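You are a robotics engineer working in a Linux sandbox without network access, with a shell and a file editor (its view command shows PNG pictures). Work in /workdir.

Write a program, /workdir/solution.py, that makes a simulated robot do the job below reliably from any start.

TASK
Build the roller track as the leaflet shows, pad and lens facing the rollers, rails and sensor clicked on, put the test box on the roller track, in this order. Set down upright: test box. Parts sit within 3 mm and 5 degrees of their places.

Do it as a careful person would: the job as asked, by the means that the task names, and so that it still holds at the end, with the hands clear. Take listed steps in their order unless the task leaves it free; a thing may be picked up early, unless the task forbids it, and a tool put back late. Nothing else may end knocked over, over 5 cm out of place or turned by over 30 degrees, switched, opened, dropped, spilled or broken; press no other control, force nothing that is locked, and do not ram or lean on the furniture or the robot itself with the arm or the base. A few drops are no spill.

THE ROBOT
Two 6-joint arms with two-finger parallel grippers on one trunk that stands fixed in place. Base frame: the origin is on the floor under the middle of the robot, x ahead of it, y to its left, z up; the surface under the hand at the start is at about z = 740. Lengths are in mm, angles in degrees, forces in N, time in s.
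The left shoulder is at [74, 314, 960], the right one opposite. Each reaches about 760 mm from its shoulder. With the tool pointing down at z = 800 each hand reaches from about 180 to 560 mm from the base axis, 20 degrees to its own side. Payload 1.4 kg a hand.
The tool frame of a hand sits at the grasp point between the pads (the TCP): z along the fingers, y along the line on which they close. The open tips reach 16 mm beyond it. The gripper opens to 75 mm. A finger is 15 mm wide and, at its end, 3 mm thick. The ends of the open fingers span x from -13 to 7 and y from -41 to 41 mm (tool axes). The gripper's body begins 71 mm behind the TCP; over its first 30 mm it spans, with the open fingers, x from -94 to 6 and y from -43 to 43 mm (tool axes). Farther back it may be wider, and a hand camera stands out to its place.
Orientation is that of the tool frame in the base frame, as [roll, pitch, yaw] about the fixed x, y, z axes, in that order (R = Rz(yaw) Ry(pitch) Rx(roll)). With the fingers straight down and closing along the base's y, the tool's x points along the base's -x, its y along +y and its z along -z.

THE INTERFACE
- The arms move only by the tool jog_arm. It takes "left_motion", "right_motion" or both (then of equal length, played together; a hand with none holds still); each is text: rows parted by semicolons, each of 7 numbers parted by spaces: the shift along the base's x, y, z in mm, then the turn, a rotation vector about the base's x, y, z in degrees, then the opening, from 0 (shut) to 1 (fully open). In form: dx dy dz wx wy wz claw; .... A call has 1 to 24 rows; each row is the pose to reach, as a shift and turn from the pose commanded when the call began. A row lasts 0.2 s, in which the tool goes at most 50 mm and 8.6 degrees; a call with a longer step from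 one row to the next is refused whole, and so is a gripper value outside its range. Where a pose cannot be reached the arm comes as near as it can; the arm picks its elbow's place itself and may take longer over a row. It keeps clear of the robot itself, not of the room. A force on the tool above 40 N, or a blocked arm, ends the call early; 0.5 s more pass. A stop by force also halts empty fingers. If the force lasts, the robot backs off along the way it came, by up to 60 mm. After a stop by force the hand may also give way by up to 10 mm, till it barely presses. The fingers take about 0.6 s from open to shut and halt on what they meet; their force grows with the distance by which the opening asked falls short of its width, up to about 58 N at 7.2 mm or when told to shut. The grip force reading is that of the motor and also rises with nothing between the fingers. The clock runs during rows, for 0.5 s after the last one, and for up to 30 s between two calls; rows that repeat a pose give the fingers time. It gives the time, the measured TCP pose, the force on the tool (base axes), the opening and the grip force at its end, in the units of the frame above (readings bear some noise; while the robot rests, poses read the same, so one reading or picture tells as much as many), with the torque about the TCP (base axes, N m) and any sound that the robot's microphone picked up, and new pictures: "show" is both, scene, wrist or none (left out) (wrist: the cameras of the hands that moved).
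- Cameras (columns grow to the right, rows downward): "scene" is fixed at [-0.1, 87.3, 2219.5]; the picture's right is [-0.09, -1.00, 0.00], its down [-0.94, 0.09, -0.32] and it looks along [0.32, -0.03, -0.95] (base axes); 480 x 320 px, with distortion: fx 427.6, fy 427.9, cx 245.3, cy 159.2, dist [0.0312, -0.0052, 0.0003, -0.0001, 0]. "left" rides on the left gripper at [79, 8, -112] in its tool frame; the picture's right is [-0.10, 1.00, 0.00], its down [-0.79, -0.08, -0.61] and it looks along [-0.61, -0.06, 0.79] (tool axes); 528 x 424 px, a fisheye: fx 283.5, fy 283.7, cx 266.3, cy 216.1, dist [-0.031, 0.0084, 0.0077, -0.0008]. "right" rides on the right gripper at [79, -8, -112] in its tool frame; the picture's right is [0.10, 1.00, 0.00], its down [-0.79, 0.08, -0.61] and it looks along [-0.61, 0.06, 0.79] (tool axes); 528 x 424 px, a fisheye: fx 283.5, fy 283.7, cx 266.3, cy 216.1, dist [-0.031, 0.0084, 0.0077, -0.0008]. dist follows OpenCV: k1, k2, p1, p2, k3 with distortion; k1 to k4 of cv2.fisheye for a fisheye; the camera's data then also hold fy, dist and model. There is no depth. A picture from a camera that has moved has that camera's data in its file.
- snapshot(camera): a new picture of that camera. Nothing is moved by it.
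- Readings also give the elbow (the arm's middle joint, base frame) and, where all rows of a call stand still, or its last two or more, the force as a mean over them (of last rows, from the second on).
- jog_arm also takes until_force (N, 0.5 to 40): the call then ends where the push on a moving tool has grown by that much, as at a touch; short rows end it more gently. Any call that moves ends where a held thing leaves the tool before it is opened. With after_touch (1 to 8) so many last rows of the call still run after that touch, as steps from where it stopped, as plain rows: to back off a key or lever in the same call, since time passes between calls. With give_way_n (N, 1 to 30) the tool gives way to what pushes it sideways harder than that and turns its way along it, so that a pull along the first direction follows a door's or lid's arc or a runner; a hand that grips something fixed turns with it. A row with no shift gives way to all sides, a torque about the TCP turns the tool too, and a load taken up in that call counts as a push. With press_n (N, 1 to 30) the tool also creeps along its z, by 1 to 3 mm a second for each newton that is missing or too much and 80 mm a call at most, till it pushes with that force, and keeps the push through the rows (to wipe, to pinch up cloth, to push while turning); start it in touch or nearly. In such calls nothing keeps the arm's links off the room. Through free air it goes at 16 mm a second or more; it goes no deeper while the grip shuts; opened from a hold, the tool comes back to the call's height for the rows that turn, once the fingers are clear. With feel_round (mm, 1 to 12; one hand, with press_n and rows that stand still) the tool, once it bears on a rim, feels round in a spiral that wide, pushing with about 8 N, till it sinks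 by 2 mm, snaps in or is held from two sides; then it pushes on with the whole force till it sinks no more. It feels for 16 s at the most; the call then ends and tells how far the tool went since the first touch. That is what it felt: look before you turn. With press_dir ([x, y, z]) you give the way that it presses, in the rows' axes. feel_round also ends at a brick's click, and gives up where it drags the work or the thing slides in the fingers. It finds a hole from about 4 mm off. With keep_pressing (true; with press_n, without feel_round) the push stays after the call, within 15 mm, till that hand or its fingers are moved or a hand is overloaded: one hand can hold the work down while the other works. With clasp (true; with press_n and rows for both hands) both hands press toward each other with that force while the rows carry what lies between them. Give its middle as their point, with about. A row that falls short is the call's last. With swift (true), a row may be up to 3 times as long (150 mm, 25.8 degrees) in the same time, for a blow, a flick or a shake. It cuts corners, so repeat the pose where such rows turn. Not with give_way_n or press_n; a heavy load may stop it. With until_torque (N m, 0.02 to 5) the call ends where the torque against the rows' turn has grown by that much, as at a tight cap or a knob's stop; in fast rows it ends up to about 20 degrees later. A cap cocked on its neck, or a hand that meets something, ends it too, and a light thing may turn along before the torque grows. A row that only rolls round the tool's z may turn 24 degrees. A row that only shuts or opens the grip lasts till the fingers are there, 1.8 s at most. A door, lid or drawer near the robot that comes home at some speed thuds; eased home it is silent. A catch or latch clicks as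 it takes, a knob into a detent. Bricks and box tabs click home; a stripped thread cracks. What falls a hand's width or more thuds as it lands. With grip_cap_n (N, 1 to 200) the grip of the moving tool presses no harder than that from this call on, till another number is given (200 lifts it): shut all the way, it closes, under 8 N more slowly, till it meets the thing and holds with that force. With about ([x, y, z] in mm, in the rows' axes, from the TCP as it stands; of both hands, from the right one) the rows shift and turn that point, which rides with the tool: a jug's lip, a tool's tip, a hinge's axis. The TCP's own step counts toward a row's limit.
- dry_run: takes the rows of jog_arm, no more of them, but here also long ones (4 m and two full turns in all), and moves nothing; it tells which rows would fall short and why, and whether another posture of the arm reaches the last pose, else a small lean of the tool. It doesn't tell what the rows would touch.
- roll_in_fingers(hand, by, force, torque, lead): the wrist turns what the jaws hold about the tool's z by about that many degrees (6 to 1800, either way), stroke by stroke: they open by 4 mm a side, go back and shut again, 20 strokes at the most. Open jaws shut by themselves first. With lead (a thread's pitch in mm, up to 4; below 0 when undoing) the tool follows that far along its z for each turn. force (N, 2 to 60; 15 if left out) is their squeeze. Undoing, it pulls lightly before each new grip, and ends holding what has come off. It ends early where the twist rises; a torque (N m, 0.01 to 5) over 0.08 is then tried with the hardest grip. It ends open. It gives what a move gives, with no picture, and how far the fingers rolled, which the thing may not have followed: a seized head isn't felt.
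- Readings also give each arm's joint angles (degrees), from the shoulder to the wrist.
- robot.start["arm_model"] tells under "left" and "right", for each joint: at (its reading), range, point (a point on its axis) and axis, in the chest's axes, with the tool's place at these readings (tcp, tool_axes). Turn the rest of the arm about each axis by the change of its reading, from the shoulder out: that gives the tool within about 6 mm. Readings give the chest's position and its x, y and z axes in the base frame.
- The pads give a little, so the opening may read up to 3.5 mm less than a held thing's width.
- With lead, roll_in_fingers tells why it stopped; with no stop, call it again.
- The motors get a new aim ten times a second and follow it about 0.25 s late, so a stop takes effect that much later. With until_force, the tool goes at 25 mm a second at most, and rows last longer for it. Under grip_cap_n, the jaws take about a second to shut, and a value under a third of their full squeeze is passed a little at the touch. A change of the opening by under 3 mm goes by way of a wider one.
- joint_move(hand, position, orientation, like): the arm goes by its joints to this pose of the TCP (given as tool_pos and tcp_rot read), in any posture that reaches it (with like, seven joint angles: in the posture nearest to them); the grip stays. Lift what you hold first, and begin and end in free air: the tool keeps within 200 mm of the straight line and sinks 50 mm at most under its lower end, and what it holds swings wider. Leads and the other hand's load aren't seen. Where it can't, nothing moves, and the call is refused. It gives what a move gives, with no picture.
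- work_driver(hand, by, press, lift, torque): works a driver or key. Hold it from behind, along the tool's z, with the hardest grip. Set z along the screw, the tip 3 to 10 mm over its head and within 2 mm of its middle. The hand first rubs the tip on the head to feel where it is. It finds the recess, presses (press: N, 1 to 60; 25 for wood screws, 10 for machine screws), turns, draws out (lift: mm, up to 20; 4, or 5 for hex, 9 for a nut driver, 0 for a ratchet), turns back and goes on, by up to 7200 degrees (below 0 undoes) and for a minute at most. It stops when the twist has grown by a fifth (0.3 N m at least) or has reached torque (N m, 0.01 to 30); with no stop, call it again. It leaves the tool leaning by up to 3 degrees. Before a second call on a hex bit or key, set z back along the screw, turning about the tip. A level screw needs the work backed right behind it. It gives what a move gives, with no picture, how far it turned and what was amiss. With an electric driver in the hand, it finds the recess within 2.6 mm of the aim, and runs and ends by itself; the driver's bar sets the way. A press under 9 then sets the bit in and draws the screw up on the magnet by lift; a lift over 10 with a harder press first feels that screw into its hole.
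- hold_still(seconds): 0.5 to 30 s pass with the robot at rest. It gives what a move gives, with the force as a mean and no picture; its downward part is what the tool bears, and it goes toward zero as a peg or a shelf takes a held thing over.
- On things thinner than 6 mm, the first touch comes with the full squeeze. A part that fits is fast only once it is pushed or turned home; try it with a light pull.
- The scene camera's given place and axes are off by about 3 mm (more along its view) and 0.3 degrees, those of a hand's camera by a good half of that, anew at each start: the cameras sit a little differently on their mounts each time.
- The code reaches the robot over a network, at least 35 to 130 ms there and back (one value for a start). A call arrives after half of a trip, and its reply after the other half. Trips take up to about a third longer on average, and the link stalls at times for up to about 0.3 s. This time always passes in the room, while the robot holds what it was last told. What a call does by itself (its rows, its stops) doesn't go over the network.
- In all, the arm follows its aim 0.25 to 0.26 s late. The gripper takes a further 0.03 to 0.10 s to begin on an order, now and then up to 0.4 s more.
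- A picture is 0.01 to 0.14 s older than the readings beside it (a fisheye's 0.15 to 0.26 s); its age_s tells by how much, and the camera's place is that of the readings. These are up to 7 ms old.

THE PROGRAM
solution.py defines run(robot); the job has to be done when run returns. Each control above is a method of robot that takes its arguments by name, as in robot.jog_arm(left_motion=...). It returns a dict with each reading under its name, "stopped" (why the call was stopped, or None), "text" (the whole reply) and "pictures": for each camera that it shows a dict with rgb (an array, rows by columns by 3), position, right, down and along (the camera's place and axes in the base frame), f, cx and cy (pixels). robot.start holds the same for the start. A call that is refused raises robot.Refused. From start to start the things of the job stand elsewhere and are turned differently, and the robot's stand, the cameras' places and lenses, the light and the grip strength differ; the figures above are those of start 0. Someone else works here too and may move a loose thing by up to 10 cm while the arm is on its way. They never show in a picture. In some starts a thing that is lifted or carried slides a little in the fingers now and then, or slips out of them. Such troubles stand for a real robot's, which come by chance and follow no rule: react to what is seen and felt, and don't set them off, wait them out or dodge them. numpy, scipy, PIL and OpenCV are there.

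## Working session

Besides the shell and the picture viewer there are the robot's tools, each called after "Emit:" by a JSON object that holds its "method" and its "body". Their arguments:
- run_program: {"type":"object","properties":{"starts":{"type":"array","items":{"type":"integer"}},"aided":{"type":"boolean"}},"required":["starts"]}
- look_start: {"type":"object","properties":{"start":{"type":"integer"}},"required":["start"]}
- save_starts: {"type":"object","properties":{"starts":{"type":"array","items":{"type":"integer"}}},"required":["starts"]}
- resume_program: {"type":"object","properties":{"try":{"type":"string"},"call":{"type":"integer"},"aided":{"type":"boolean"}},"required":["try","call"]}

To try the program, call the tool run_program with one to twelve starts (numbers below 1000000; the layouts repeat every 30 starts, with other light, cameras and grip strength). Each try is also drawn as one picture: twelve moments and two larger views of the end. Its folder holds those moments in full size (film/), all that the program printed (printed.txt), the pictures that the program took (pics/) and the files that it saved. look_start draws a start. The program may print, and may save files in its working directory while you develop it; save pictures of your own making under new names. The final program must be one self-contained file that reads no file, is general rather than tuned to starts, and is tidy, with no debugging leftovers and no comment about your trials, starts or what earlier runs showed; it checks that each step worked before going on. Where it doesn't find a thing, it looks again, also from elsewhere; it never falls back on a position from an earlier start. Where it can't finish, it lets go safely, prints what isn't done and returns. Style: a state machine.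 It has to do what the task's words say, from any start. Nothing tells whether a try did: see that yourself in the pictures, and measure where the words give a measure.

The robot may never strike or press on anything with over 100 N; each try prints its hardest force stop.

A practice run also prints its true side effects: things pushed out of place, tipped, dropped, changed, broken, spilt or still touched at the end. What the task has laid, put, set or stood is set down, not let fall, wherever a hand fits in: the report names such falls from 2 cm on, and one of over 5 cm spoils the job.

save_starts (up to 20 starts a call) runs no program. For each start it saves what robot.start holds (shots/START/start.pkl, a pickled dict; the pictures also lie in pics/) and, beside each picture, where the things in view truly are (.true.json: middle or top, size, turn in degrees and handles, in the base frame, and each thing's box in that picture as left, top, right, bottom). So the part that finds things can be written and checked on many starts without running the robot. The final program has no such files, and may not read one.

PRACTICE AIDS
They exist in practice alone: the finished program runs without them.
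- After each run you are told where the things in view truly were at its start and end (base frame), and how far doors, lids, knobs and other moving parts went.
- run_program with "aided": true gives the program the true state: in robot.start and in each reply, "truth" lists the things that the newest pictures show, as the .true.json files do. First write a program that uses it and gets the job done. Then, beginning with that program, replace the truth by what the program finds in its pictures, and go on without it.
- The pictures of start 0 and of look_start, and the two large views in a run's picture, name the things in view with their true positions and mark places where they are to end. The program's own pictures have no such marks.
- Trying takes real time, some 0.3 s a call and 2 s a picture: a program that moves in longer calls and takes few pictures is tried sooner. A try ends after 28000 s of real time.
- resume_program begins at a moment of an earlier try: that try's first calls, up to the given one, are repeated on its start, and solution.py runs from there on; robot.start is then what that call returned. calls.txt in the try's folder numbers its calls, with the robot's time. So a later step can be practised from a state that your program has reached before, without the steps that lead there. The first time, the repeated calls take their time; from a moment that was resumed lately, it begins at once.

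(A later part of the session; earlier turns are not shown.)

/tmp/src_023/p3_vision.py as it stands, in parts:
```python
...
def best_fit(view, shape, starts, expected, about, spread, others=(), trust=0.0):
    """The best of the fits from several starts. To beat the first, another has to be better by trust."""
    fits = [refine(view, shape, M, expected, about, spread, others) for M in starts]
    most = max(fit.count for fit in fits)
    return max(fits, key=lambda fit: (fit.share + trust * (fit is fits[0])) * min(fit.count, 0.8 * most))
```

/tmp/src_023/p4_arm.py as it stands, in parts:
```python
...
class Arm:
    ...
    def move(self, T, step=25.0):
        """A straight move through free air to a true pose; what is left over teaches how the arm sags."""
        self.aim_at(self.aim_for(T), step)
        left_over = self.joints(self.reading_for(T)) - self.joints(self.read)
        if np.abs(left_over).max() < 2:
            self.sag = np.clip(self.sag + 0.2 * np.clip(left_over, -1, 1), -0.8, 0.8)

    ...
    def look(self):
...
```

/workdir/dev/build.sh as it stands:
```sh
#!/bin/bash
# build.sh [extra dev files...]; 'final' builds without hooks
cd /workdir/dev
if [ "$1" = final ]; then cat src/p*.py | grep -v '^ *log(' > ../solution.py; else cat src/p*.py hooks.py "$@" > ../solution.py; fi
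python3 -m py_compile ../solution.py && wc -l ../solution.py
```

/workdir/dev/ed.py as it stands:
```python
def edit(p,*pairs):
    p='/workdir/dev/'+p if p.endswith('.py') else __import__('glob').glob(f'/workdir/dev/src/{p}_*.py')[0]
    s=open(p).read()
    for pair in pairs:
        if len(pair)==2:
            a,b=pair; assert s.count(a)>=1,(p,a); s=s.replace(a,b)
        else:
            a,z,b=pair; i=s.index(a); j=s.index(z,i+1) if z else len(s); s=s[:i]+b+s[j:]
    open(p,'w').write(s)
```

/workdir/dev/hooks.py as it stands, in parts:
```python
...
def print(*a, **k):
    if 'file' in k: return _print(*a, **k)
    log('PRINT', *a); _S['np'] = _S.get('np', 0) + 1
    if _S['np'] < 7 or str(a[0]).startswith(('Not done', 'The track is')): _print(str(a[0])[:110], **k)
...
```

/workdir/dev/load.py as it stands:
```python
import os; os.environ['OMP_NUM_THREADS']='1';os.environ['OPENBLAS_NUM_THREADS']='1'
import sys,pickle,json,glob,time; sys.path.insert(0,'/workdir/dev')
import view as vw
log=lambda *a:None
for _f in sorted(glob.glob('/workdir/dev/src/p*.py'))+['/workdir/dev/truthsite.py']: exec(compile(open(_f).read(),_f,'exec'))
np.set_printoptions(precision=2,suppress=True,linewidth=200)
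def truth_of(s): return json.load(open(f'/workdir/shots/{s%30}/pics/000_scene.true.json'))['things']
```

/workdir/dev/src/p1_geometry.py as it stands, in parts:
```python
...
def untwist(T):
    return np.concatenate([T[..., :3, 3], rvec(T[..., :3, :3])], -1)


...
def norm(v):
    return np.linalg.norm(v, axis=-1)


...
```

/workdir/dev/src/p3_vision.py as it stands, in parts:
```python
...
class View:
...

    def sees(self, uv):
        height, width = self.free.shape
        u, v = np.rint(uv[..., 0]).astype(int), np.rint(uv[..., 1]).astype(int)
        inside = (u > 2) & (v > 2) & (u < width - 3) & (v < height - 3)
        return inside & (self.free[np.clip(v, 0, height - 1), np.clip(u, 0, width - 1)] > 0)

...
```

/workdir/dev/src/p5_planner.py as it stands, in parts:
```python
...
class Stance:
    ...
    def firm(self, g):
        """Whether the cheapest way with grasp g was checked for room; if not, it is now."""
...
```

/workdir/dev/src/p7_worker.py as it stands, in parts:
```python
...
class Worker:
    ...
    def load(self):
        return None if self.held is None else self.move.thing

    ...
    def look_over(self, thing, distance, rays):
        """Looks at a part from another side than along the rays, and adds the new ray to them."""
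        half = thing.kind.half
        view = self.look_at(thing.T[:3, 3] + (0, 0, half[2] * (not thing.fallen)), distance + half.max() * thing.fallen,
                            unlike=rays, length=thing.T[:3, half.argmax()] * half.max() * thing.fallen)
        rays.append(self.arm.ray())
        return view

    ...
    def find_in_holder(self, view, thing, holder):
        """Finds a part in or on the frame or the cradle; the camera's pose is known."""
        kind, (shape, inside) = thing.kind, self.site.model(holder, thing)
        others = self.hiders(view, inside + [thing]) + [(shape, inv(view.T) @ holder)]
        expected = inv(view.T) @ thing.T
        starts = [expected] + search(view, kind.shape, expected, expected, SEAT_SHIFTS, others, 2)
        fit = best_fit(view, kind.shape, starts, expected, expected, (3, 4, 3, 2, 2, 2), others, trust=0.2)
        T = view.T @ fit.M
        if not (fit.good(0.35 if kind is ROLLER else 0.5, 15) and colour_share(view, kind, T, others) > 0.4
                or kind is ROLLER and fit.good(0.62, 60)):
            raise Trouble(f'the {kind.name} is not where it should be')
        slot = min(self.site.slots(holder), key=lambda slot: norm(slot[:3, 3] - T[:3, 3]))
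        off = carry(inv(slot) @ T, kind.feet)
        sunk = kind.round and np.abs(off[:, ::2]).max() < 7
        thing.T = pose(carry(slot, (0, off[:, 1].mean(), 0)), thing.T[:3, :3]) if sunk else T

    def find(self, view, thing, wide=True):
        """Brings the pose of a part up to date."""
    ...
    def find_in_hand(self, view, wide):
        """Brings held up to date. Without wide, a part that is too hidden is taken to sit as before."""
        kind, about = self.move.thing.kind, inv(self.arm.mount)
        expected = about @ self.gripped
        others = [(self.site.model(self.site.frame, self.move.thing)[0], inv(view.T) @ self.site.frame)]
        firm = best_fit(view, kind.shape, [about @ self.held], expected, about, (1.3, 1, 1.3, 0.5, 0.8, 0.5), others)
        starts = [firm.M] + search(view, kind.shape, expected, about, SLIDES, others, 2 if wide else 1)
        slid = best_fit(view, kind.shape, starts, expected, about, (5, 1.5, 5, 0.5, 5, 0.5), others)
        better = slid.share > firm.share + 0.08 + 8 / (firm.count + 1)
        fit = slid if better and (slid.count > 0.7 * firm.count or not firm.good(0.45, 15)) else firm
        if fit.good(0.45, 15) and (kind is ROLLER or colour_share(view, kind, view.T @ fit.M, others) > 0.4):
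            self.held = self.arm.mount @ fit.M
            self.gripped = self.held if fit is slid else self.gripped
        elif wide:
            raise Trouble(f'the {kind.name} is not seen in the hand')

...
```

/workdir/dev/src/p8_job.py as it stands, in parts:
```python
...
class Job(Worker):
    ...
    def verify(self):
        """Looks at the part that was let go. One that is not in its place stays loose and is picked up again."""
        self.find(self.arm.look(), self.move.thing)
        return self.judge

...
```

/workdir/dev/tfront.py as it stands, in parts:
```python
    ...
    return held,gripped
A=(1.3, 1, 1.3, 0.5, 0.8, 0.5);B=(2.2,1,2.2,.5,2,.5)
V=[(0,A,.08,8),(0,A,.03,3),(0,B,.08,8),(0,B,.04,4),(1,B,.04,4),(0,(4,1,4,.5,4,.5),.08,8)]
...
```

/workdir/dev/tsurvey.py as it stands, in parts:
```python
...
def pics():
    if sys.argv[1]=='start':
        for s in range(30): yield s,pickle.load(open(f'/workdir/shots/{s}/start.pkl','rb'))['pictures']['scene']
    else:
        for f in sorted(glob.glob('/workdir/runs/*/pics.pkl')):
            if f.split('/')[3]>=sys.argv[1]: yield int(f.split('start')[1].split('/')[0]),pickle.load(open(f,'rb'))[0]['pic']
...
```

View /tmp/a.png

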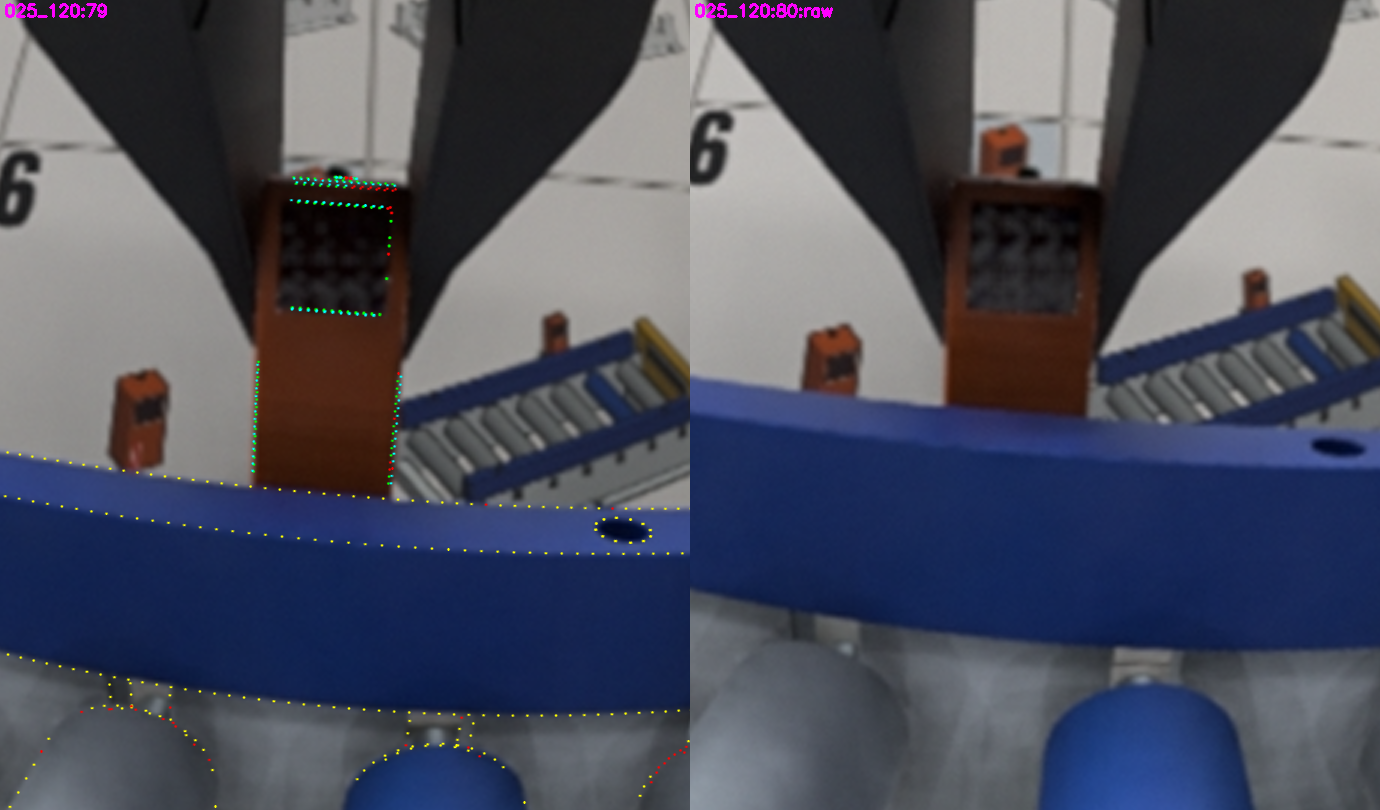

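```bash
cd /workdir/dev; cat > q.py <<'E'
from thand import *
for d in sorted(sum((glob.glob(f'/workdir/runs/{n}_start*') for n in sys.argv[1:]),[])):
  st=int(d.split('start')[1]); P=pickle.load(open(d+'/pics.pkl','rb')); pick=None
  for i,p in enumerate(P):
    s=p.get('state')
    if not s or s['target'] is None or s['things'][s['target']][0]!='photo sensor' or s['place'][2,3]<800: continue
    tool=p['T']@inv(p['mount']); th=s['things'][s['target']][1]
    if p['step']=='grasp': y=th[:3,:3].T@tool[:3,1]; pick=((np.degrees(np.arctan2(y[1],y[0]))+45)%90-45,np.degrees(np.arcsin(y[2])),np.degrees(np.arccos(-tool[2,2])))
    elif p['step']=='align' and pick and p['truth']:
        tr=[(o['yaw']+90,o['tilt']) for o in p['truth'] or [] if o['name']=='photo sensor']
        bel=untwist(inv(s['frame'])@tool@s['held'])[3:]
        print(d[-12:],i,'pick twist %.0f tilt %.0f lean %.0f'%pick,'open %.1f'%p['opening'],'believed',bel.round(1),'true',tr,'grip',inv(s['held'])[:3,3].round(0)); pick=None
E
python3 q.py 017 018 019 023
```

```text
/017_start31 82 pick twist -0 tilt -0 lean 23 open 20.9 believed [ 0.  -0.   0.2] true [(0.0, 1)] grip [-0.  1. 10.]
/017_start36 85 pick twist -0 tilt 0 lean 26 open 21.0 believed [-0.4  0.1 -0.2] true [(0.0, 2)] grip [-0. -0. 11.]
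/017_start37 99 pick twist -0 tilt 0 lean 42 open 20.7 believed [ 0.1 -0.1  0.1] true [(0.0, 1)] grip [-0. -0.  7.]
/017_start39 77 pick twist 14 tilt 0 lean 18 open 20.8 believed [0.3 0.2 0.2] true [(1.0, 1)] grip [-0.  1. 10.]
/017_start40 144 pick twist -0 tilt 0 lean 41 open 21.1 believed [-0.2 -0.2  0.1] true [(1.0, 1)] grip [-0.  0. 12.]
/017_start41 84 pick twist 14 tilt 0 lean 38 open 21.2 believed [0.1 0.1 0.2] true [(-2.0, 1)] grip [ 0.  3. 10.]
/017_start43 86 pick twist 0 tilt -12 lean 35 open 21.2 believed [ 0.5 -0.   0. ] true [(1.0, 0)] grip [-0. -1. 13.]
/017_start44 80 pick twist -0 tilt 11 lean 29 open 21.2 believed [ 0.4 -0.   0.5] true [(1.0, 1)] grip [-0. -1. 10.]
/017_start47 86 pick twist 0 tilt -0 lean 38 open 21.1 believed [ 0.3 -0.2 -0.2] true [(0.0, 1)] grip [-0. -0. 10.]
/018_start32 94 pick twist -0 tilt 0 lean 48 open 21.2 believed [ 0.4 -0.5 -0.6] true [(-1.0, 1)] grip [ 0. -1. 18.]
/018_start35 97 pick twist -0 tilt -0 lean 34 open 20.9 believed [ 0.2 -0.2  0. ] true [(0.0, 0)] grip [-0.  0. 10.]
/018_start42 82 pick twist 0 tilt -11 lean 39 open 21.0 believed [0.5 0.7 0.4] true [(-4.0, 2)] grip [ 1.  6. 12.]
/018_start45 111 pick twist 0 tilt 0 lean 41 open 20.9 believed [ 0.6  0.4 -0.2] true [(0.0, 1)] grip [-0. -1.  7.]
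/018_start48 80 pick twist -0 tilt 0 lean 22 open 21.1 believed [ 0.1 -0.3  0.1] true [(1.0, 1)] grip [-0. -1. 12.]
/018_start49 91 pick twist 0 tilt -0 lean 37 open 21.2 believed [0.5 0.5 0.3] true [(0.0, 2)] grip [-0.  0. 11.]
/018_start51 80 pick twist 0 tilt -0 lean 41 open 21.4 believed [ 0.2 -0.  -0.2] true [(0.0, 1)] grip [ 0. -0.  9.]
/018_start53 85 pick twist -0 tilt 1 lean 12 open 16.9 believed [-0.3 -0.1  0.3] true [(1.0, 1)] grip [ 0.  0. 18.]
/018_start55 90 pick twist 0 tilt -0 lean 45 open 21.2 believed [-0.1 -0.2  0.2] true [(0.0, 0)] grip [ 0.  0. 13.]
/018_start56 87 pick twist 0 tilt -0 lean 26 open 21.0 believed [0.3 0.1 0.2] true [(1.0, 1)] grip [-0.  0. 12.]
/019_start57 88 pick twist 14 tilt -11 lean 23 open 17.3 believed [-0.3 -0.4  0. ] true [(0.0, 1)] grip [ 0.  1. 19.]
/019_start58 83 pick twist -0 tilt 0 lean 38 open 20.8 believed [ 0.2 -0.1 -0. ] true [(-1.0, 1)] grip [ 0. -1. 10.]
/019_start62 99 pick twist -0 tilt 0 lean 48 open 21.0 believed [ 0.5 -0.  -0.3] true [(1.0, 0)] grip [-0. -2. 19.]
/019_start63 81 pick twist -0 tilt 1 lean 15 open 17.0 believed [0.3 0.2 0. ] true [(0.0, 1)] grip [ 1. -0. 19.]
/019_start64 87 pick twist -0 tilt 0 lean 11 open 21.1 believed [ 0.1 -0.3 -0.3] true [(-1.0, 1)] grip [-0. -1. 10.]
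/019_start68 75 pick twist 0 tilt -0 lean 23 open 21.0 believed [ 0.  -0.1  0.1] true [(0.0, 0)] grip [-0. -1. 11.]
/019_start76 101 pick twist 0 tilt -0 lean 41 open 21.0 believed [0.5 0.  0.1] true [(2.0, 1)] grip [-0. -0.  7.]
/019_start79 90 pick twist 0 tilt -0 lean 38 open 20.7 believed [0.2 0.2 0.4] true [(1.0, 1)] grip [-0. -1.  8.]
/019_start82 76 pick twist 0 tilt -0 lean 23 open 17.2 believed [-0.2 -0.1 -0.1] true [(0.0, 1)] grip [ 1. -0. 18.]
/019_start84 84 pick twist -0 tilt -0 lean 7 open 21.0 believed [-0.  -0.5 -0.1] true [(-1.0, 1)] grip [-0. -1.  9.]
023_start119 95 pick twist -14 tilt 11 lean 34 open 21.3 believed [-0.3  0.1  0.5] true [(-2.0, 1)] grip [0. 1. 9.]
3_start30026 130 pick twist 14 tilt -11 lean 34 open 17.0 believed [ 0.4 -0.3 -0.1] true [(0.0, 1)] grip [-2.  0. 19.]
```

```bash
cd /workdir; cat > solution.py <<'E'
import numpy as np
def run(robot):
    def say(tag):
        r=robot.snapshot(camera='right')
        o=[o for o in r['truth'] if o['name']=='photo sensor']
        print(tag,o and {k:v for k,v in o[0].items() if k in('centre','yaw','tilt')}); return o[0]
    def go(rows):
        r=robot.jog_arm(right_motion=';'.join(f'{x} {y} {z} 0 0 {a} 0' for x,y,z,a in rows))
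        h=[l for l in r['text'].split('\n') if 'heard' in l]
        if h or r['stopped']: print('  ',h,r['stopped'])
    say('start')
    for want in (6,9,-7,13):
        for _ in range(4):
            o=say('') if 0 else [o for o in robot.snapshot(camera='right')['truth'] if o['name']=='photo sensor'][0]
            d=np.r_[np.array([605,-4,838])-o['centre'],want-90-o['yaw']]
            go([d*k/4 for k in (1,2,3,4,4)])
        say('over')
        go([(0,0,-2*k,0) for k in range(1,10)]); say('down')
        go([(.7*np.sin(k),.7*np.cos(k),-k,0) for k in range(1,10)]+[(0,0,-9,0)]); say('push')
        go([(0,0,3*k,0) for k in range(1,22)]); o=say('up')
        if o['centre'][2]<826: break
E
```

```text
(no output)
```

Emit:
{"method": "resume_program", "body": {"try": "025_start120", "call": 324, "aided": true}}

```text
start 120: the program ran to its end; ended at 554 s after 61 calls; force stops 0; side effects: track eye is still touched; picture: runs/027_start120/film.png
truly, at the start (base frame, mm): track roller middle [408.0, 396.0, 766.0], turned 180.0 degrees; track roller middle [450.0, 396.0, 766.0], turned 180.0 degrees; track roller middle [534.0, 396.0, 766.0], turned 180.0 degrees; track roller middle [576.0, 396.0, 766.0], turned 180.0 degrees; track roller middle [618.0, 396.0, 766.0], turned 180.0 degrees; brake roller middle [492.0, 396.0, 766.0], turned 180.0 degrees; track roller middle [660.0, 396.0, 766.0], turned 180.0 degrees; end stop middle [537.0, -377.0, 771.0], turned -88.0 degrees; guide rail middle [301.0, -61.0, 753.0], turned -100.0 degrees; guide rail middle [378.0, -21.0, 753.0], turned -85.0 degrees; photo sensor middle [531.0, -167.0, 765.0], turned -114.0 degrees; test box middle [373.0, -326.0, 775.0], turned -161.0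 degrees; roller track top [505.0, 59.0, 796.0], turned -90.0 degrees; roller cradle middle [533.0, 396.0, 754.0], turned -90.0 degrees
truly, at the end (base frame, mm): track roller middle [504.0, -67.0, 784.0], turned -90.0 degrees; track roller middle [504.0, 17.0, 784.0], turned -90.0 degrees; track roller middle [504.0, 59.0, 784.0], turned 90.0 degrees; track roller middle [505.0, 101.0, 784.0], turned 90.0 degrees; track roller middle [505.0, 143.0, 784.0], turned 90.0 degrees; brake roller middle [503.0, -25.0, 784.0], turned 90.0 degrees; track roller middle [506.0, 185.0, 784.0], turned -90.0 degrees; end stop middle [505.0, -100.0, 799.0], turned -90.0 degrees; guide rail middle [572.0, 59.0, 811.0], turned -90.0 degrees; guide rail middle [438.0, 59.0, 811.0], turned -90.0 degrees; photo sensor middle [605.0, -5.0, 871.0], turned -77.0 degrees; test box middle [373.0, -326.0, 775.0], turned -161.0 degrees; roller track top [505.0, 59.0, 796.0], turned -90.0 degrees; leaflet middle [721.0, -4.0, 873.0], turned -86.0 degrees; roller cradle middle [535.0, 396.0, 754.0], turned -90.0 degrees
start {'centre': [604.0, -4.0, 838.0], 'yaw': -89.0, 'tilt': 2}
over {'centre': [605.0, -4.0, 838.0], 'yaw': -84.0, 'tilt': 2}
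down {'centre': [608.0, -3.0, 834.0], 'yaw': -84.0, 'tilt': 2}
push {'centre': [612.0, -3.0, 834.0], 'yaw': -84.0, 'tilt': 2}
up {'centre': [606.0, -6.0, 875.0], 'yaw': -84.0, 'tilt': 2}
over {'centre': [605.0, -5.0, 839.0], 'yaw': -81.0, 'tilt': 2}
down {'centre': [606.0, -4.0, 834.0], 'yaw': -81.0, 'tilt': 2}
push {'centre': [606.0, -4.0, 834.0], 'yaw': -81.0, 'tilt': 2}
up {'centre': [605.0, -5.0, 866.0], 'yaw': -81.0, 'tilt': 2}
over {'centre': [606.0, -3.0, 839.0], 'yaw': -97.0, 'tilt': 1}
down {'centre': [610.0, -1.0, 834.0], 'yaw': -97.0, 'tilt': 2}
push {'centre': [612.0, 0.0, 834.0], 'yaw': -97.0, 'tilt': 2}
up {'centre': [605.0, -2.0, 873.0], 'yaw': -97.0, 'tilt': 1}
over {'centre': [606.0, -4.0, 839.0], 'yaw': -77.0, 'tilt': 2}
down {'centre': [606.0, -4.0, 834.0], 'yaw': -77.0, 'tilt': 2}
push {'centre': [606.0, -4.0, 834.0], 'yaw': -77.0, 'tilt': 2}
up {'centre': [605.0, -5.0, 871.0], 'yaw': -77.0, 'tilt': 2}
```

```bash
cd /workdir/dev; python3 - <<'E'
from ed import edit
edit('p7',("        fit = best_fit(view, kind.shape, starts, expected, expected, (3, 4, 3, 2, 2, 2), others, trust=0.2)",
"""        lengthwise = 1 if kind is STOP and not view.looks_down_on(thing.T) else 4
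        fit = best_fit(view, kind.shape, starts, expected, expected, (3, lengthwise, 3, 2, 2, 2), others, trust=0.2)"""),
("(1.3, 1, 1.3, 0.5, 0.8, 0.5)","(1.8, 1, 1.8, 0.5, 1.4, 0.5)"),
("firm.share + 0.08 + 8 / (firm.count + 1)","firm.share + 0.04 + 3.5 / (firm.count + 1)"))
edit('p3',("    def sees(self, uv):",'''    def looks_down_on(self, T):
        way = self.T[:3, 3] - T[:3, 3]
        return way[2] > 0.75 * norm(way)

    def sees(self, uv):'''))
edit('p8',("        self.find(self.arm.look(), self.move.thing)\n",'''        thing, view = self.move.thing, self.arm.look()
        if self.move.seat is not None and any(thing.kind.play) and not view.looks_down_on(thing.T):
            view = self.look_over(thing, 190, [])
        self.find(view, thing)
'''))
E
./build.sh
```

```text
2357 ../solution.py
```

Emit:
{"method": "run_program", "body": {"starts": [132,133,134,135,136,137,138,139,140,141,142,152], "aided": true}}

```text
start 132: the program ran to its end; ended at 589 s after 395 calls; force stops 0; side effects: none; picture: runs/028_start132/film.png
truly, at the start (base frame, mm): track roller middle [323.0, 171.0, 766.0], turned -180.0 degrees; track roller middle [365.0, 171.0, 766.0], turned -180.0 degrees; track roller middle [449.0, 171.0, 766.0], turned -180.0 degrees; track roller middle [491.0, 172.0, 766.0], turned -180.0 degrees; track roller middle [533.0, 172.0, 766.0], turned -180.0 degrees; brake roller middle [407.0, 171.0, 766.0], turned -180.0 degrees; track roller middle [575.0, 172.0, 766.0], turned -180.0 degrees; end stop middle [275.0, -497.0, 771.0], turned 144.0 degrees; guide rail middle [281.0, -69.0, 753.0], turned 73.0 degrees; guide rail middle [378.0, -387.0, 753.0], turned -177.0 degrees; photo sensor middle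 [671.0, -290.0, 765.0], turned -42.0 degrees; test box middle [466.0, -516.0, 775.0], turned 20.0 degrees; roller track top [455.0, -141.0, 796.0], turned -90.0 degrees; roller cradle middle [449.0, 171.0, 754.0], turned -90.0 degrees
truly, at the end (base frame, mm): track roller middle [456.0, -267.0, 784.0], turned 90.0 degrees; track roller middle [453.0, -183.0, 784.0], turned 90.0 degrees; track roller middle [454.0, -141.0, 784.0], turned -90.0 degrees; track roller middle [454.0, -99.0, 784.0], turned -90.0 degrees; track roller middle [454.0, -57.0, 784.0], turned -90.0 degrees; brake roller middle [453.0, -225.0, 784.0], turned 90.0 degrees; track roller middle [455.0, -15.0, 784.0], turned -90.0 degrees; end stop middle [457.0, -300.0, 799.0], turned -90.0 degrees; guide rail middle [388.0, -141.0, 811.0], turned 90.0 degrees; guide rail middle [522.0, -141.0, 811.0], turned 90.0 degrees; photo sensor middle [555.0, -204.0, 823.0], turned -90.0 degrees; test box middle [454.0, -143.0, 831.0], turned 90.0 degrees; roller track top [455.0, -141.0, 796.0], turned -90.0 degrees
The track is built and the test box is on it.

start 133: the program ran to its end; ended at 615 s after 420 calls; force stops 0; side effects: none; picture: runs/028_start133/film.png
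truly, at the start (base frame, mm): track roller middle [357.0, 261.0, 766.0], turned 176.0 degrees; track roller middle [399.0, 258.0, 766.0], turned 176.0 degrees; track roller middle [483.0, 253.0, 766.0], turned 176.0 degrees; track roller middle [525.0, 250.0, 766.0], turned 176.0 degrees; track roller middle [567.0, 247.0, 766.0], turned 176.0 degrees; brake roller middle [441.0, 256.0, 766.0], turned 176.0 degrees; track roller middle [609.0, 245.0, 766.0], turned 176.0 degrees; end stop middle [613.0, -371.0, 771.0], turned -32.0 degrees; guide rail middle [327.0, -83.0, 753.0], turned -93.0 degrees; guide rail middle [396.0, -123.0, 753.0], turned 84.0 degrees; photo sensor middle [589.0, -262.0, 765.0], turned 8.0 degrees; test box middle [413.0, -426.0, 775.0], turned -115.0 degrees; roller track top [505.0, -41.0, 796.0], turned -90.0 degrees; roller cradle middle [482.0, 253.0, 754.0], turned -94.0 degrees
truly, at the end (base frame, mm): track roller middle [504.0, -83.0, 784.0], turned -90.0 degrees; track roller middle [504.0, -41.0, 784.0], turned -90.0 degrees; track roller middle [504.0, 1.0, 784.0], turned -90.0 degrees; track roller middle [503.0, -167.0, 784.0], turned -90.0 degrees; track roller middle [504.0, 43.0, 784.0], turned -90.0 degrees; brake roller middle [503.0, -125.0, 784.0], turned -90.0 degrees; track roller middle [504.0, 85.0, 784.0], turned -90.0 degrees; end stop middle [505.0, -200.0, 799.0], turned -90.0 degrees; guide rail middle [438.0, -41.0, 811.0], turned -90.0 degrees; guide rail middle [572.0, -41.0, 811.0], turned 90.0 degrees; photo sensor middle [605.0, -104.0, 823.0], turned -90.0 degrees; test box middle [505.0, -42.0, 831.0], turned -90.0 degrees; roller track top [505.0, -41.0, 796.0], turned -90.0 degrees
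The track is built and the test box is on it.

start 134: the program ran to its end; ended at 676 s after 459 calls; force stops 0; side effects: none; picture: runs/028_start134/film.png
truly, at the start (base frame, mm): track roller middle [413.0, 314.0, 766.0], turned -168.0 degrees; track roller middle [455.0, 323.0, 766.0], turned -168.0 degrees; track roller middle [537.0, 340.0, 766.0], turned -168.0 degrees; track roller middle [578.0, 349.0, 766.0], turned -168.0 degrees; track roller middle [619.0, 358.0, 766.0], turned -168.0 degrees; brake roller middle [496.0, 332.0, 766.0], turned -168.0 degrees; track roller middle [660.0, 366.0, 766.0], turned -168.0 degrees; end stop middle [569.0, -292.0, 771.0], turned -92.0 degrees; guide rail middle [248.0, 99.0, 753.0], turned -91.0 degrees; guide rail middle [326.0, 53.0, 753.0], turned -87.0 degrees; photo sensor middle [594.0, -196.0, 765.0], turned -171.0 degrees; test box middle [360.0, -306.0, 775.0], turned 69.0 degrees; roller track top [455.0, 9.0, 796.0], turned -90.0 degrees; roller cradle middle [536.0, 340.0, 754.0], turned -78.0 degrees
truly, at the end (base frame, mm): track roller middle [454.0, -117.0, 784.0], turned -90.0 degrees; track roller middle [453.0, -33.0, 784.0], turned -90.0 degrees; track roller middle [454.0, 9.0, 784.0], turned -90.0 degrees; track roller middle [454.0, 51.0, 784.0], turned -90.0 degrees; track roller middle [455.0, 93.0, 784.0], turned 90.0 degrees; brake roller middle [453.0, -75.0, 784.0], turned -90.0 degrees; track roller middle [454.0, 135.0, 784.0], turned 90.0 degrees; end stop middle [456.0, -150.0, 799.0], turned -90.0 degrees; guide rail middle [388.0, 9.0, 811.0], turned -90.0 degrees; guide rail middle [522.0, 9.0, 811.0], turned -90.0 degrees; photo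 sensor middle [555.0, -54.0, 823.0], turned -90.0 degrees; test box middle [455.0, 8.0, 831.0], turned 90.0 degrees; roller track top [455.0, 9.0, 796.0], turned -90.0 degrees
grasp: the grip is 0.1 mm wide, not 14
The test box is not in its place.
The track is built and the test box is on it.

start 135: the program ran to its end; ended at 605 s after 361 calls; force stops 0; side effects: none; picture: runs/028_start135/film.png
truly, at the start (base frame, mm): track roller middle [378.0, 331.0, 766.0], turned -171.0 degrees; track roller middle [420.0, 338.0, 766.0], turned -171.0 degrees; track roller middle [503.0, 351.0, 766.0], turned -171.0 degrees; track roller middle [544.0, 357.0, 766.0], turned -171.0 degrees; track roller middle [586.0, 363.0, 766.0], turned -171.0 degrees; brake roller middle [461.0, 344.0, 766.0], turned -171.0 degrees; track roller middle [627.0, 370.0, 766.0], turned -171.0 degrees; end stop middle [493.0, 45.0, 771.0], turned -14.0 degrees; guide rail middle [282.0, -2.0, 753.0], turned 82.0 degrees; guide rail middle [352.0, 77.0, 753.0], turned -92.0 degrees; photo sensor middle [297.0, -330.0, 765.0], turned 104.0 degrees; test box middle [395.0, -338.0, 775.0], turned -39.0 degrees; roller track top [505.0, 9.0, 796.0], turned -90.0 degrees; roller cradle middle [502.0, 351.0, 754.0], turned -81.0 degrees
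truly, at the end (base frame, mm): track roller middle [505.0, -117.0, 789.0], turned -90.0 degrees; track roller middle [505.0, -33.0, 784.0], turned -90.0 degrees; track roller middle [506.0, 9.0, 784.0], turned -90.0 degrees; track roller middle [504.0, 51.0, 784.0], turned -90.0 degrees; track roller middle [505.0, 93.0, 784.0], turned -90.0 degrees; brake roller middle [503.0, -75.0, 784.0], turned -90.0 degrees; track roller middle [504.0, 135.0, 784.0], turned -90.0 degrees; end stop middle [533.0, -103.0, 763.0], turned 90.0 degrees; guide rail middle [438.0, 9.0, 811.0], turned 90.0 degrees; guide rail middle [572.0, 9.0, 811.0], turned -90.0 degrees; photo sensor middle [297.0, -330.0, 765.0], turned 104.0 degrees; test box middle [395.0, -338.0, 775.0], turned -39.0 degrees; roller track top [505.0, 9.0, 796.0], turned -90.0 degrees
bring: the right arm stopped: stopped in row 13 (right hand): the held thing left the tool; the commanded pose
grasp: the end stop is not where it was
offer: the right arm stopped: stopped in row 6 (right hand): the held thing left the tool; the commanded pose 
approach: the end stop is not where it was
There is no way to place the end stop.
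Not done: end stop, photo sensor, test box

start 136: the program ran to its end; ended at 773 s after 498 calls; force stops 0; side effects: none; picture: runs/028_start136/film.png
truly, at the start (base frame, mm): track roller middle [373.0, 321.0, 766.0], turned -166.0 degrees; track roller middle [414.0, 331.0, 766.0], turned -166.0 degrees; track roller middle [495.0, 351.0, 766.0], turned -166.0 degrees; track roller middle [536.0, 361.0, 766.0], turned -166.0 degrees; track roller middle [577.0, 371.0, 766.0], turned -166.0 degrees; brake roller middle [455.0, 341.0, 766.0], turned -166.0 degrees; track roller middle [618.0, 382.0, 766.0], turned -166.0 degrees; end stop middle [415.0, -355.0, 771.0], turned 61.0 degrees; guide rail middle [282.0, -75.0, 753.0], turned -91.0 degrees; guide rail middle [353.0, 1.0, 753.0], turned -79.0 degrees; photo sensor middle [645.0, -38.0, 765.0], turned 148.0 degrees; test box middle [484.0, -220.0, 775.0], turned 16.0 degrees; roller track top [505.0, 9.0, 796.0], turned -90.0 degrees; roller cradle middle [495.0, 351.0, 754.0], turned -76.0 degrees
truly, at the end (base frame, mm): track roller middle [504.0, -117.0, 784.0], turned -90.0 degrees; track roller middle [503.0, -33.0, 784.0], turned -90.0 degrees; track roller middle [505.0, 9.0, 784.0], turned -90.0 degrees; track roller middle [503.0, 51.0, 784.0], turned -90.0 degrees; track roller middle [504.0, 93.0, 784.0], turned -90.0 degrees; brake roller middle [503.0, -75.0, 784.0], turned -90.0 degrees; track roller middle [504.0, 135.0, 784.0], turned 90.0 degrees; end stop middle [504.0, -150.0, 799.0], turned -90.0 degrees; guide rail middle [572.0, 9.0, 811.0], turned -90.0 degrees; guide rail middle [438.0, 9.0, 811.0], turned -90.0 degrees; photo sensor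 middle [605.0, -54.0, 823.0], turned -90.0 degrees; test box middle [505.0, 7.0, 831.0], turned 90.0 degrees
bring: the photo sensor is not seen in the hand
bring: the photo sensor is not seen in the hand
bring: the photo sensor is not seen in the hand
bring: the photo sensor is not seen in the hand
bring: the photo sensor is not seen in the hand
The track is built and the test box is on it.

start 137: the program ran to its end; ended at 647 s after 438 calls; force stops 0; side effects: none; picture: runs/028_start137/film.png
truly, at the start (base frame, mm): track roller middle [400.0, 230.0, 766.0], turned -163.0 degrees; track roller middle [441.0, 242.0, 766.0], turned -163.0 degrees; track roller middle [521.0, 267.0, 766.0], turned -163.0 degrees; track roller middle [561.0, 280.0, 766.0], turned -163.0 degrees; track roller middle [601.0, 292.0, 766.0], turned -163.0 degrees; brake roller middle [481.0, 255.0, 766.0], turned -163.0 degrees; track roller middle [641.0, 305.0, 766.0], turned -163.0 degrees; end stop middle [403.0, -470.0, 771.0], turned -150.0 degrees; guide rail middle [302.0, 94.0, 753.0], turned -82.0 degrees; guide rail middle [368.0, -55.0, 753.0], turned -91.0 degrees; photo sensor middle [478.0, -73.0, 765.0], turned -7.0 degrees; test box middle [386.0, -343.0, 775.0], turned 171.0 degrees; roller track top [505.0, -41.0, 796.0], turned -90.0 degrees; roller cradle middle [520.0, 267.0, 754.0], turned -73.0 degrees
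truly, at the end (base frame, mm): track roller middle [504.0, -167.0, 784.0], turned -90.0 degrees; track roller middle [504.0, -83.0, 784.0], turned -90.0 degrees; track roller middle [504.0, -41.0, 784.0], turned -90.0 degrees; track roller middle [504.0, 1.0, 784.0], turned -90.0 degrees; track roller middle [504.0, 43.0, 784.0], turned -90.0 degrees; brake roller middle [503.0, -125.0, 784.0], turned -90.0 degrees; track roller middle [505.0, 85.0, 784.0], turned -90.0 degrees; end stop middle [506.0, -200.0, 799.0], turned -90.0 degrees; guide rail middle [438.0, -41.0, 811.0], turned -90.0 degrees; guide rail middle [572.0, -41.0, 811.0], turned -90.0 degrees; photo sensor middle [605.0, -104.0, 823.0], turned -89.0 degrees; test box middle [506.0, -42.0, 831.0], turned -90.0 degrees; roller track top [505.0, -41.0, 796.0], turned -90.0 degrees
The track is built and the test box is on it.

start 138: the program ran to its end; ended at 635 s after 425 calls; force stops 0; side effects: none; picture: runs/028_start138/film.png
truly, at the start (base frame, mm): track roller middle [338.0, 302.0, 766.0], turned 172.0 degrees; track roller middle [380.0, 297.0, 766.0], turned 172.0 degrees; track roller middle [463.0, 285.0, 766.0], turned 172.0 degrees; track roller middle [505.0, 280.0, 766.0], turned 172.0 degrees; track roller middle [546.0, 274.0, 766.0], turned 172.0 degrees; brake roller middle [422.0, 291.0, 766.0], turned 172.0 degrees; track roller middle [588.0, 268.0, 766.0], turned 172.0 degrees; end stop middle [387.0, -415.0, 771.0], turned -77.0 degrees; guide rail middle [240.0, 9.0, 753.0], turned -96.0 degrees; guide rail middle [310.0, -49.0, 753.0], turned -79.0 degrees; photo sensor middle [418.0, -83.0, 765.0], turned 121.0 degrees; test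 box middle [441.0, -272.0, 775.0], turned -148.0 degrees; roller track top [455.0, -41.0, 796.0], turned -90.0 degrees; roller cradle middle [462.0, 285.0, 754.0], turned -98.0 degrees
truly, at the end (base frame, mm): track roller middle [455.0, -167.0, 784.0], turned -90.0 degrees; track roller middle [454.0, -83.0, 784.0], turned -90.0 degrees; track roller middle [454.0, -41.0, 784.0], turned -90.0 degrees; track roller middle [455.0, 1.0, 784.0], turned -90.0 degrees; track roller middle [455.0, 43.0, 784.0], turned 90.0 degrees; brake roller middle [453.0, -125.0, 784.0], turned 90.0 degrees; track roller middle [455.0, 85.0, 784.0], turned -90.0 degrees; end stop middle [456.0, -201.0, 799.0], turned -90.0 degrees; guide rail middle [388.0, -41.0, 811.0], turned -90.0 degrees; guide rail middle [522.0, -41.0, 811.0], turned -90.0 degrees; photo sensor middle [555.0, -104.0, 823.0], turned -90.0 degrees; test box middle [456.0, -43.0, 831.0], turned -90.0 degrees; roller track top [455.0, -41.0, 796.0], turned -90.0 degrees
The track is built and the test box is on it.

start 139: the program ran to its end; ended at 593 s after 395 calls; force stops 0; side effects: none; picture: runs/028_start139/film.png
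truly, at the start (base frame, mm): track roller middle [406.0, 358.0, 766.0], turned 162.0 degrees; track roller middle [446.0, 345.0, 766.0], turned 162.0 degrees; track roller middle [525.0, 319.0, 766.0], turned 162.0 degrees; track roller middle [565.0, 306.0, 766.0], turned 162.0 degrees; track roller middle [605.0, 293.0, 766.0], turned 162.0 degrees; brake roller middle [486.0, 332.0, 766.0], turned 162.0 degrees; track roller middle [645.0, 280.0, 766.0], turned 162.0 degrees; end stop middle [481.0, -248.0, 771.0], turned -23.0 degrees; guide rail middle [301.0, -45.0, 753.0], turned 79.0 degrees; guide rail middle [378.0, -16.0, 753.0], turned -89.0 degrees; photo sensor middle [354.0, -370.0, 765.0], turned -18.0 degrees; test box middle [354.0, -282.0, 775.0], turned 20.0 degrees; roller track top [505.0, 9.0, 796.0], turned -90.0 degrees; roller cradle middle [525.0, 319.0, 754.0], turned -108.0 degrees
truly, at the end (base frame, mm): track roller middle [503.0, -117.0, 784.0], turned -90.0 degrees; track roller middle [504.0, -33.0, 784.0], turned -90.0 degrees; track roller middle [503.0, 9.0, 784.0], turned 90.0 degrees; track roller middle [504.0, 51.0, 784.0], turned -90.0 degrees; track roller middle [504.0, 93.0, 784.0], turned 90.0 degrees; brake roller middle [503.0, -75.0, 784.0], turned 90.0 degrees; track roller middle [505.0, 135.0, 784.0], turned 90.0 degrees; end stop middle [505.0, -150.0, 799.0], turned -90.0 degrees; guide rail middle [438.0, 9.0, 811.0], turned 90.0 degrees; guide rail middle [572.0, 9.0, 811.0], turned -90.0 degrees; photo sensor middle [605.0, -54.0, 823.0], turned -90.0 degrees; test box middle [505.0, 8.0, 831.0], turned 90.0 degrees; roller track top [505.0, 9.0, 796.0], turned -90.0 degrees
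The track is built and the test box is on it.

start 140: the program ran to its end; ended at 583 s after 394 calls; force stops 0; side effects: none; picture: runs/028_start140/film.png
truly, at the start (base frame, mm): track roller middle [298.0, 452.0, 766.0], turned 155.0 degrees; track roller middle [336.0, 434.0, 766.0], turned 155.0 degrees; track roller middle [412.0, 398.0, 766.0], turned 155.0 degrees; track roller middle [450.0, 381.0, 766.0], turned 155.0 degrees; track roller middle [489.0, 363.0, 766.0], turned 155.0 degrees; brake roller middle [374.0, 416.0, 766.0], turned 155.0 degrees; track roller middle [527.0, 345.0, 766.0], turned 155.0 degrees; end stop middle [445.0, -366.0, 771.0], turned 127.0 degrees; guide rail middle [227.0, 69.0, 753.0], turned 92.0 degrees; guide rail middle [290.0, 92.0, 753.0], turned -100.0 degrees; photo sensor middle [262.0, -323.0, 765.0], turned 90.0 degrees; test box middle [433.0, -242.0, 775.0], turned 170.0 degrees; roller track top [455.0, 59.0, 796.0], turned -90.0 degrees; roller cradle middle [412.0, 399.0, 754.0], turned -115.0 degrees
truly, at the end (base frame, mm): track roller middle [454.0, -67.0, 784.0], turned -90.0 degrees; track roller middle [455.0, 17.0, 784.0], turned 90.0 degrees; track roller middle [455.0, 59.0, 784.0], turned 90.0 degrees; track roller middle [456.0, 101.0, 784.0], turned -90.0 degrees; track roller middle [455.0, 143.0, 784.0], turned 90.0 degrees; brake roller middle [453.0, -25.0, 784.0], turned 90.0 degrees; track roller middle [454.0, 185.0, 784.0], turned 90.0 degrees; end stop middle [455.0, -100.0, 799.0], turned -90.0 degrees; guide rail middle [388.0, 59.0, 811.0], turned 90.0 degrees; guide rail middle [522.0, 59.0, 811.0], turned -90.0 degrees; photo sensor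 middle [555.0, -4.0, 823.0], turned -90.0 degrees; test box middle [456.0, 61.0, 831.0], turned -90.0 degrees; roller track top [455.0, 59.0, 796.0], turned -90.0 degrees; roller cradle middle [411.0, 398.0, 754.0], turned -115.0 degrees
The track is built and the test box is on it.

start 141: the program ran to its end; ended at 630 s after 401 calls; force stops 0; side effects: none; picture: runs/028_start141/film.png
truly, at the start (base frame, mm): track roller middle [353.0, 476.0, 766.0], turned 157.0 degrees; track roller middle [392.0, 460.0, 766.0], turned 157.0 degrees; track roller middle [469.0, 427.0, 766.0], turned 157.0 degrees; track roller middle [508.0, 411.0, 766.0], turned 157.0 degrees; track roller middle [547.0, 395.0, 766.0], turned 157.0 degrees; brake roller middle [431.0, 444.0, 766.0], turned 157.0 degrees; track roller middle [585.0, 379.0, 766.0], turned 157.0 degrees; end stop middle [400.0, -301.0, 771.0], turned -171.0 degrees; guide rail middle [282.0, 136.0, 753.0], turned 95.0 degrees; guide rail middle [341.0, 103.0, 753.0], turned -86.0 degrees; photo sensor middle [501.0, 112.0, 765.0], turned 54.0 degrees; test box middle [576.0, -178.0, 775.0], turned 58.0 degrees; roller track top [505.0, 109.0, 796.0], turned -90.0 degrees; roller cradle middle [469.0, 428.0, 754.0], turned -113.0 degrees
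truly, at the end (base frame, mm): track roller middle [504.0, -17.0, 784.0], turned -90.0 degrees; track roller middle [504.0, 67.0, 784.0], turned 90.0 degrees; track roller middle [504.0, 109.0, 784.0], turned 90.0 degrees; track roller middle [504.0, 151.0, 784.0], turned 90.0 degrees; track roller middle [503.0, 193.0, 784.0], turned 90.0 degrees; brake roller middle [503.0, 25.0, 784.0], turned 90.0 degrees; track roller middle [504.0, 235.0, 784.0], turned 90.0 degrees; end stop middle [505.0, -50.0, 799.0], turned -90.0 degrees; guide rail middle [572.0, 109.0, 811.0], turned -90.0 degrees; guide rail middle [438.0, 109.0, 811.0], turned -90.0 degrees; photo sensor middle [605.0, 46.0, 823.0], turned -89.0 degrees; test box middle [504.0, 108.0, 831.0], turned 90.0 degrees; roller cradle middle [469.0, 427.0, 754.0], turned -113.0 degrees
The track is built and the test box is on it.

start 142: the program ran to its end; ended at 558 s after 358 calls; force stops 0; side effects: none; picture: runs/028_start142/film.png
truly, at the start (base frame, mm): track roller middle [289.0, 126.0, 766.0], turned -161.0 degrees; track roller middle [329.0, 139.0, 766.0], turned -161.0 degrees; track roller middle [408.0, 167.0, 766.0], turned -161.0 degrees; track roller middle [448.0, 181.0, 766.0], turned -161.0 degrees; track roller middle [488.0, 194.0, 766.0], turned -161.0 degrees; brake roller middle [369.0, 153.0, 766.0], turned -161.0 degrees; track roller middle [528.0, 208.0, 766.0], turned -161.0 degrees; end stop middle [312.0, -541.0, 771.0], turned 150.0 degrees; guide rail middle [250.0, -143.0, 753.0], turned -87.0 degrees; guide rail middle [329.0, -185.0, 753.0], turned -85.0 degrees; photo sensor middle [579.0, -163.0, 765.0], turned -131.0 degrees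; test box middle [429.0, -521.0, 775.0], turned 113.0 degrees; roller track top [455.0, -141.0, 796.0], turned -90.0 degrees; roller cradle middle [408.0, 167.0, 754.0], turned -71.0 degrees
truly, at the end (base frame, mm): track roller middle [454.0, -183.0, 784.0], turned 90.0 degrees; track roller middle [453.0, -267.0, 784.0], turned 90.0 degrees; track roller middle [453.0, -141.0, 784.0], turned -90.0 degrees; track roller middle [454.0, -99.0, 784.0], turned -90.0 degrees; track roller middle [454.0, -57.0, 784.0], turned -90.0 degrees; brake roller middle [454.0, -225.0, 784.0], turned 90.0 degrees; track roller middle [453.0, -15.0, 784.0], turned -90.0 degrees; end stop middle [455.0, -301.0, 799.0], turned -90.0 degrees; guide rail middle [388.0, -141.0, 811.0], turned -90.0 degrees; guide rail middle [522.0, -141.0, 811.0], turned -90.0 degrees; photo sensor middle [555.0, -204.0, 823.0], turned -89.0 degrees; test box middle [454.0, -141.0, 831.0], turned -90.0 degrees; roller track top [455.0, -141.0, 796.0], turned -90.0 degrees
The track is built and the test box is on it.

start 152: the program ran to its end; ended at 746 s after 511 calls; force stops 0; side effects: none; picture: runs/028_start152/film.png
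truly, at the start (base frame, mm): track roller middle [375.0, 442.0, 766.0], turned 173.0 degrees; track roller middle [417.0, 437.0, 766.0], turned 173.0 degrees; track roller middle [500.0, 427.0, 766.0], turned 173.0 degrees; track roller middle [542.0, 422.0, 766.0], turned 173.0 degrees; track roller middle [584.0, 417.0, 766.0], turned 173.0 degrees; brake roller middle [458.0, 432.0, 766.0], turned 173.0 degrees; track roller middle [625.0, 412.0, 766.0], turned 173.0 degrees; end stop middle [754.0, -204.0, 771.0], turned -119.0 degrees; guide rail middle [347.0, 89.0, 753.0], turned -95.0 degrees; guide rail middle [437.0, 109.0, 753.0], turned -89.0 degrees; photo sensor middle [548.0, -211.0, 765.0], turned 97.0 degrees; test box middle [416.0, -203.0, 775.0], turned -104.0 degrees; roller track top [555.0, 109.0, 796.0], turned -90.0 degrees; roller cradle middle [499.0, 427.0, 754.0], turned -97.0 degrees
truly, at the end (base frame, mm): track roller middle [553.0, -17.0, 784.0], turned -90.0 degrees; track roller middle [555.0, 67.0, 784.0], turned 90.0 degrees; track roller middle [554.0, 109.0, 784.0], turned -90.0 degrees; track roller middle [555.0, 151.0, 784.0], turned 90.0 degrees; track roller middle [555.0, 193.0, 784.0], turned 90.0 degrees; brake roller middle [553.0, 25.0, 784.0], turned 90.0 degrees; track roller middle [555.0, 235.0, 784.0], turned 90.0 degrees; end stop middle [555.0, -50.0, 799.0], turned -90.0 degrees; guide rail middle [622.0, 109.0, 811.0], turned -90.0 degrees; guide rail middle [488.0, 109.0, 811.0], turned -90.0 degrees; photo sensor middle [655.0, 46.0, 823.0], turned -90.0 degrees; test box middle [555.0, 110.0, 831.0], turned -90.0 degrees
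The end stop is not in its place.
The track is built and the test box is on it.
```

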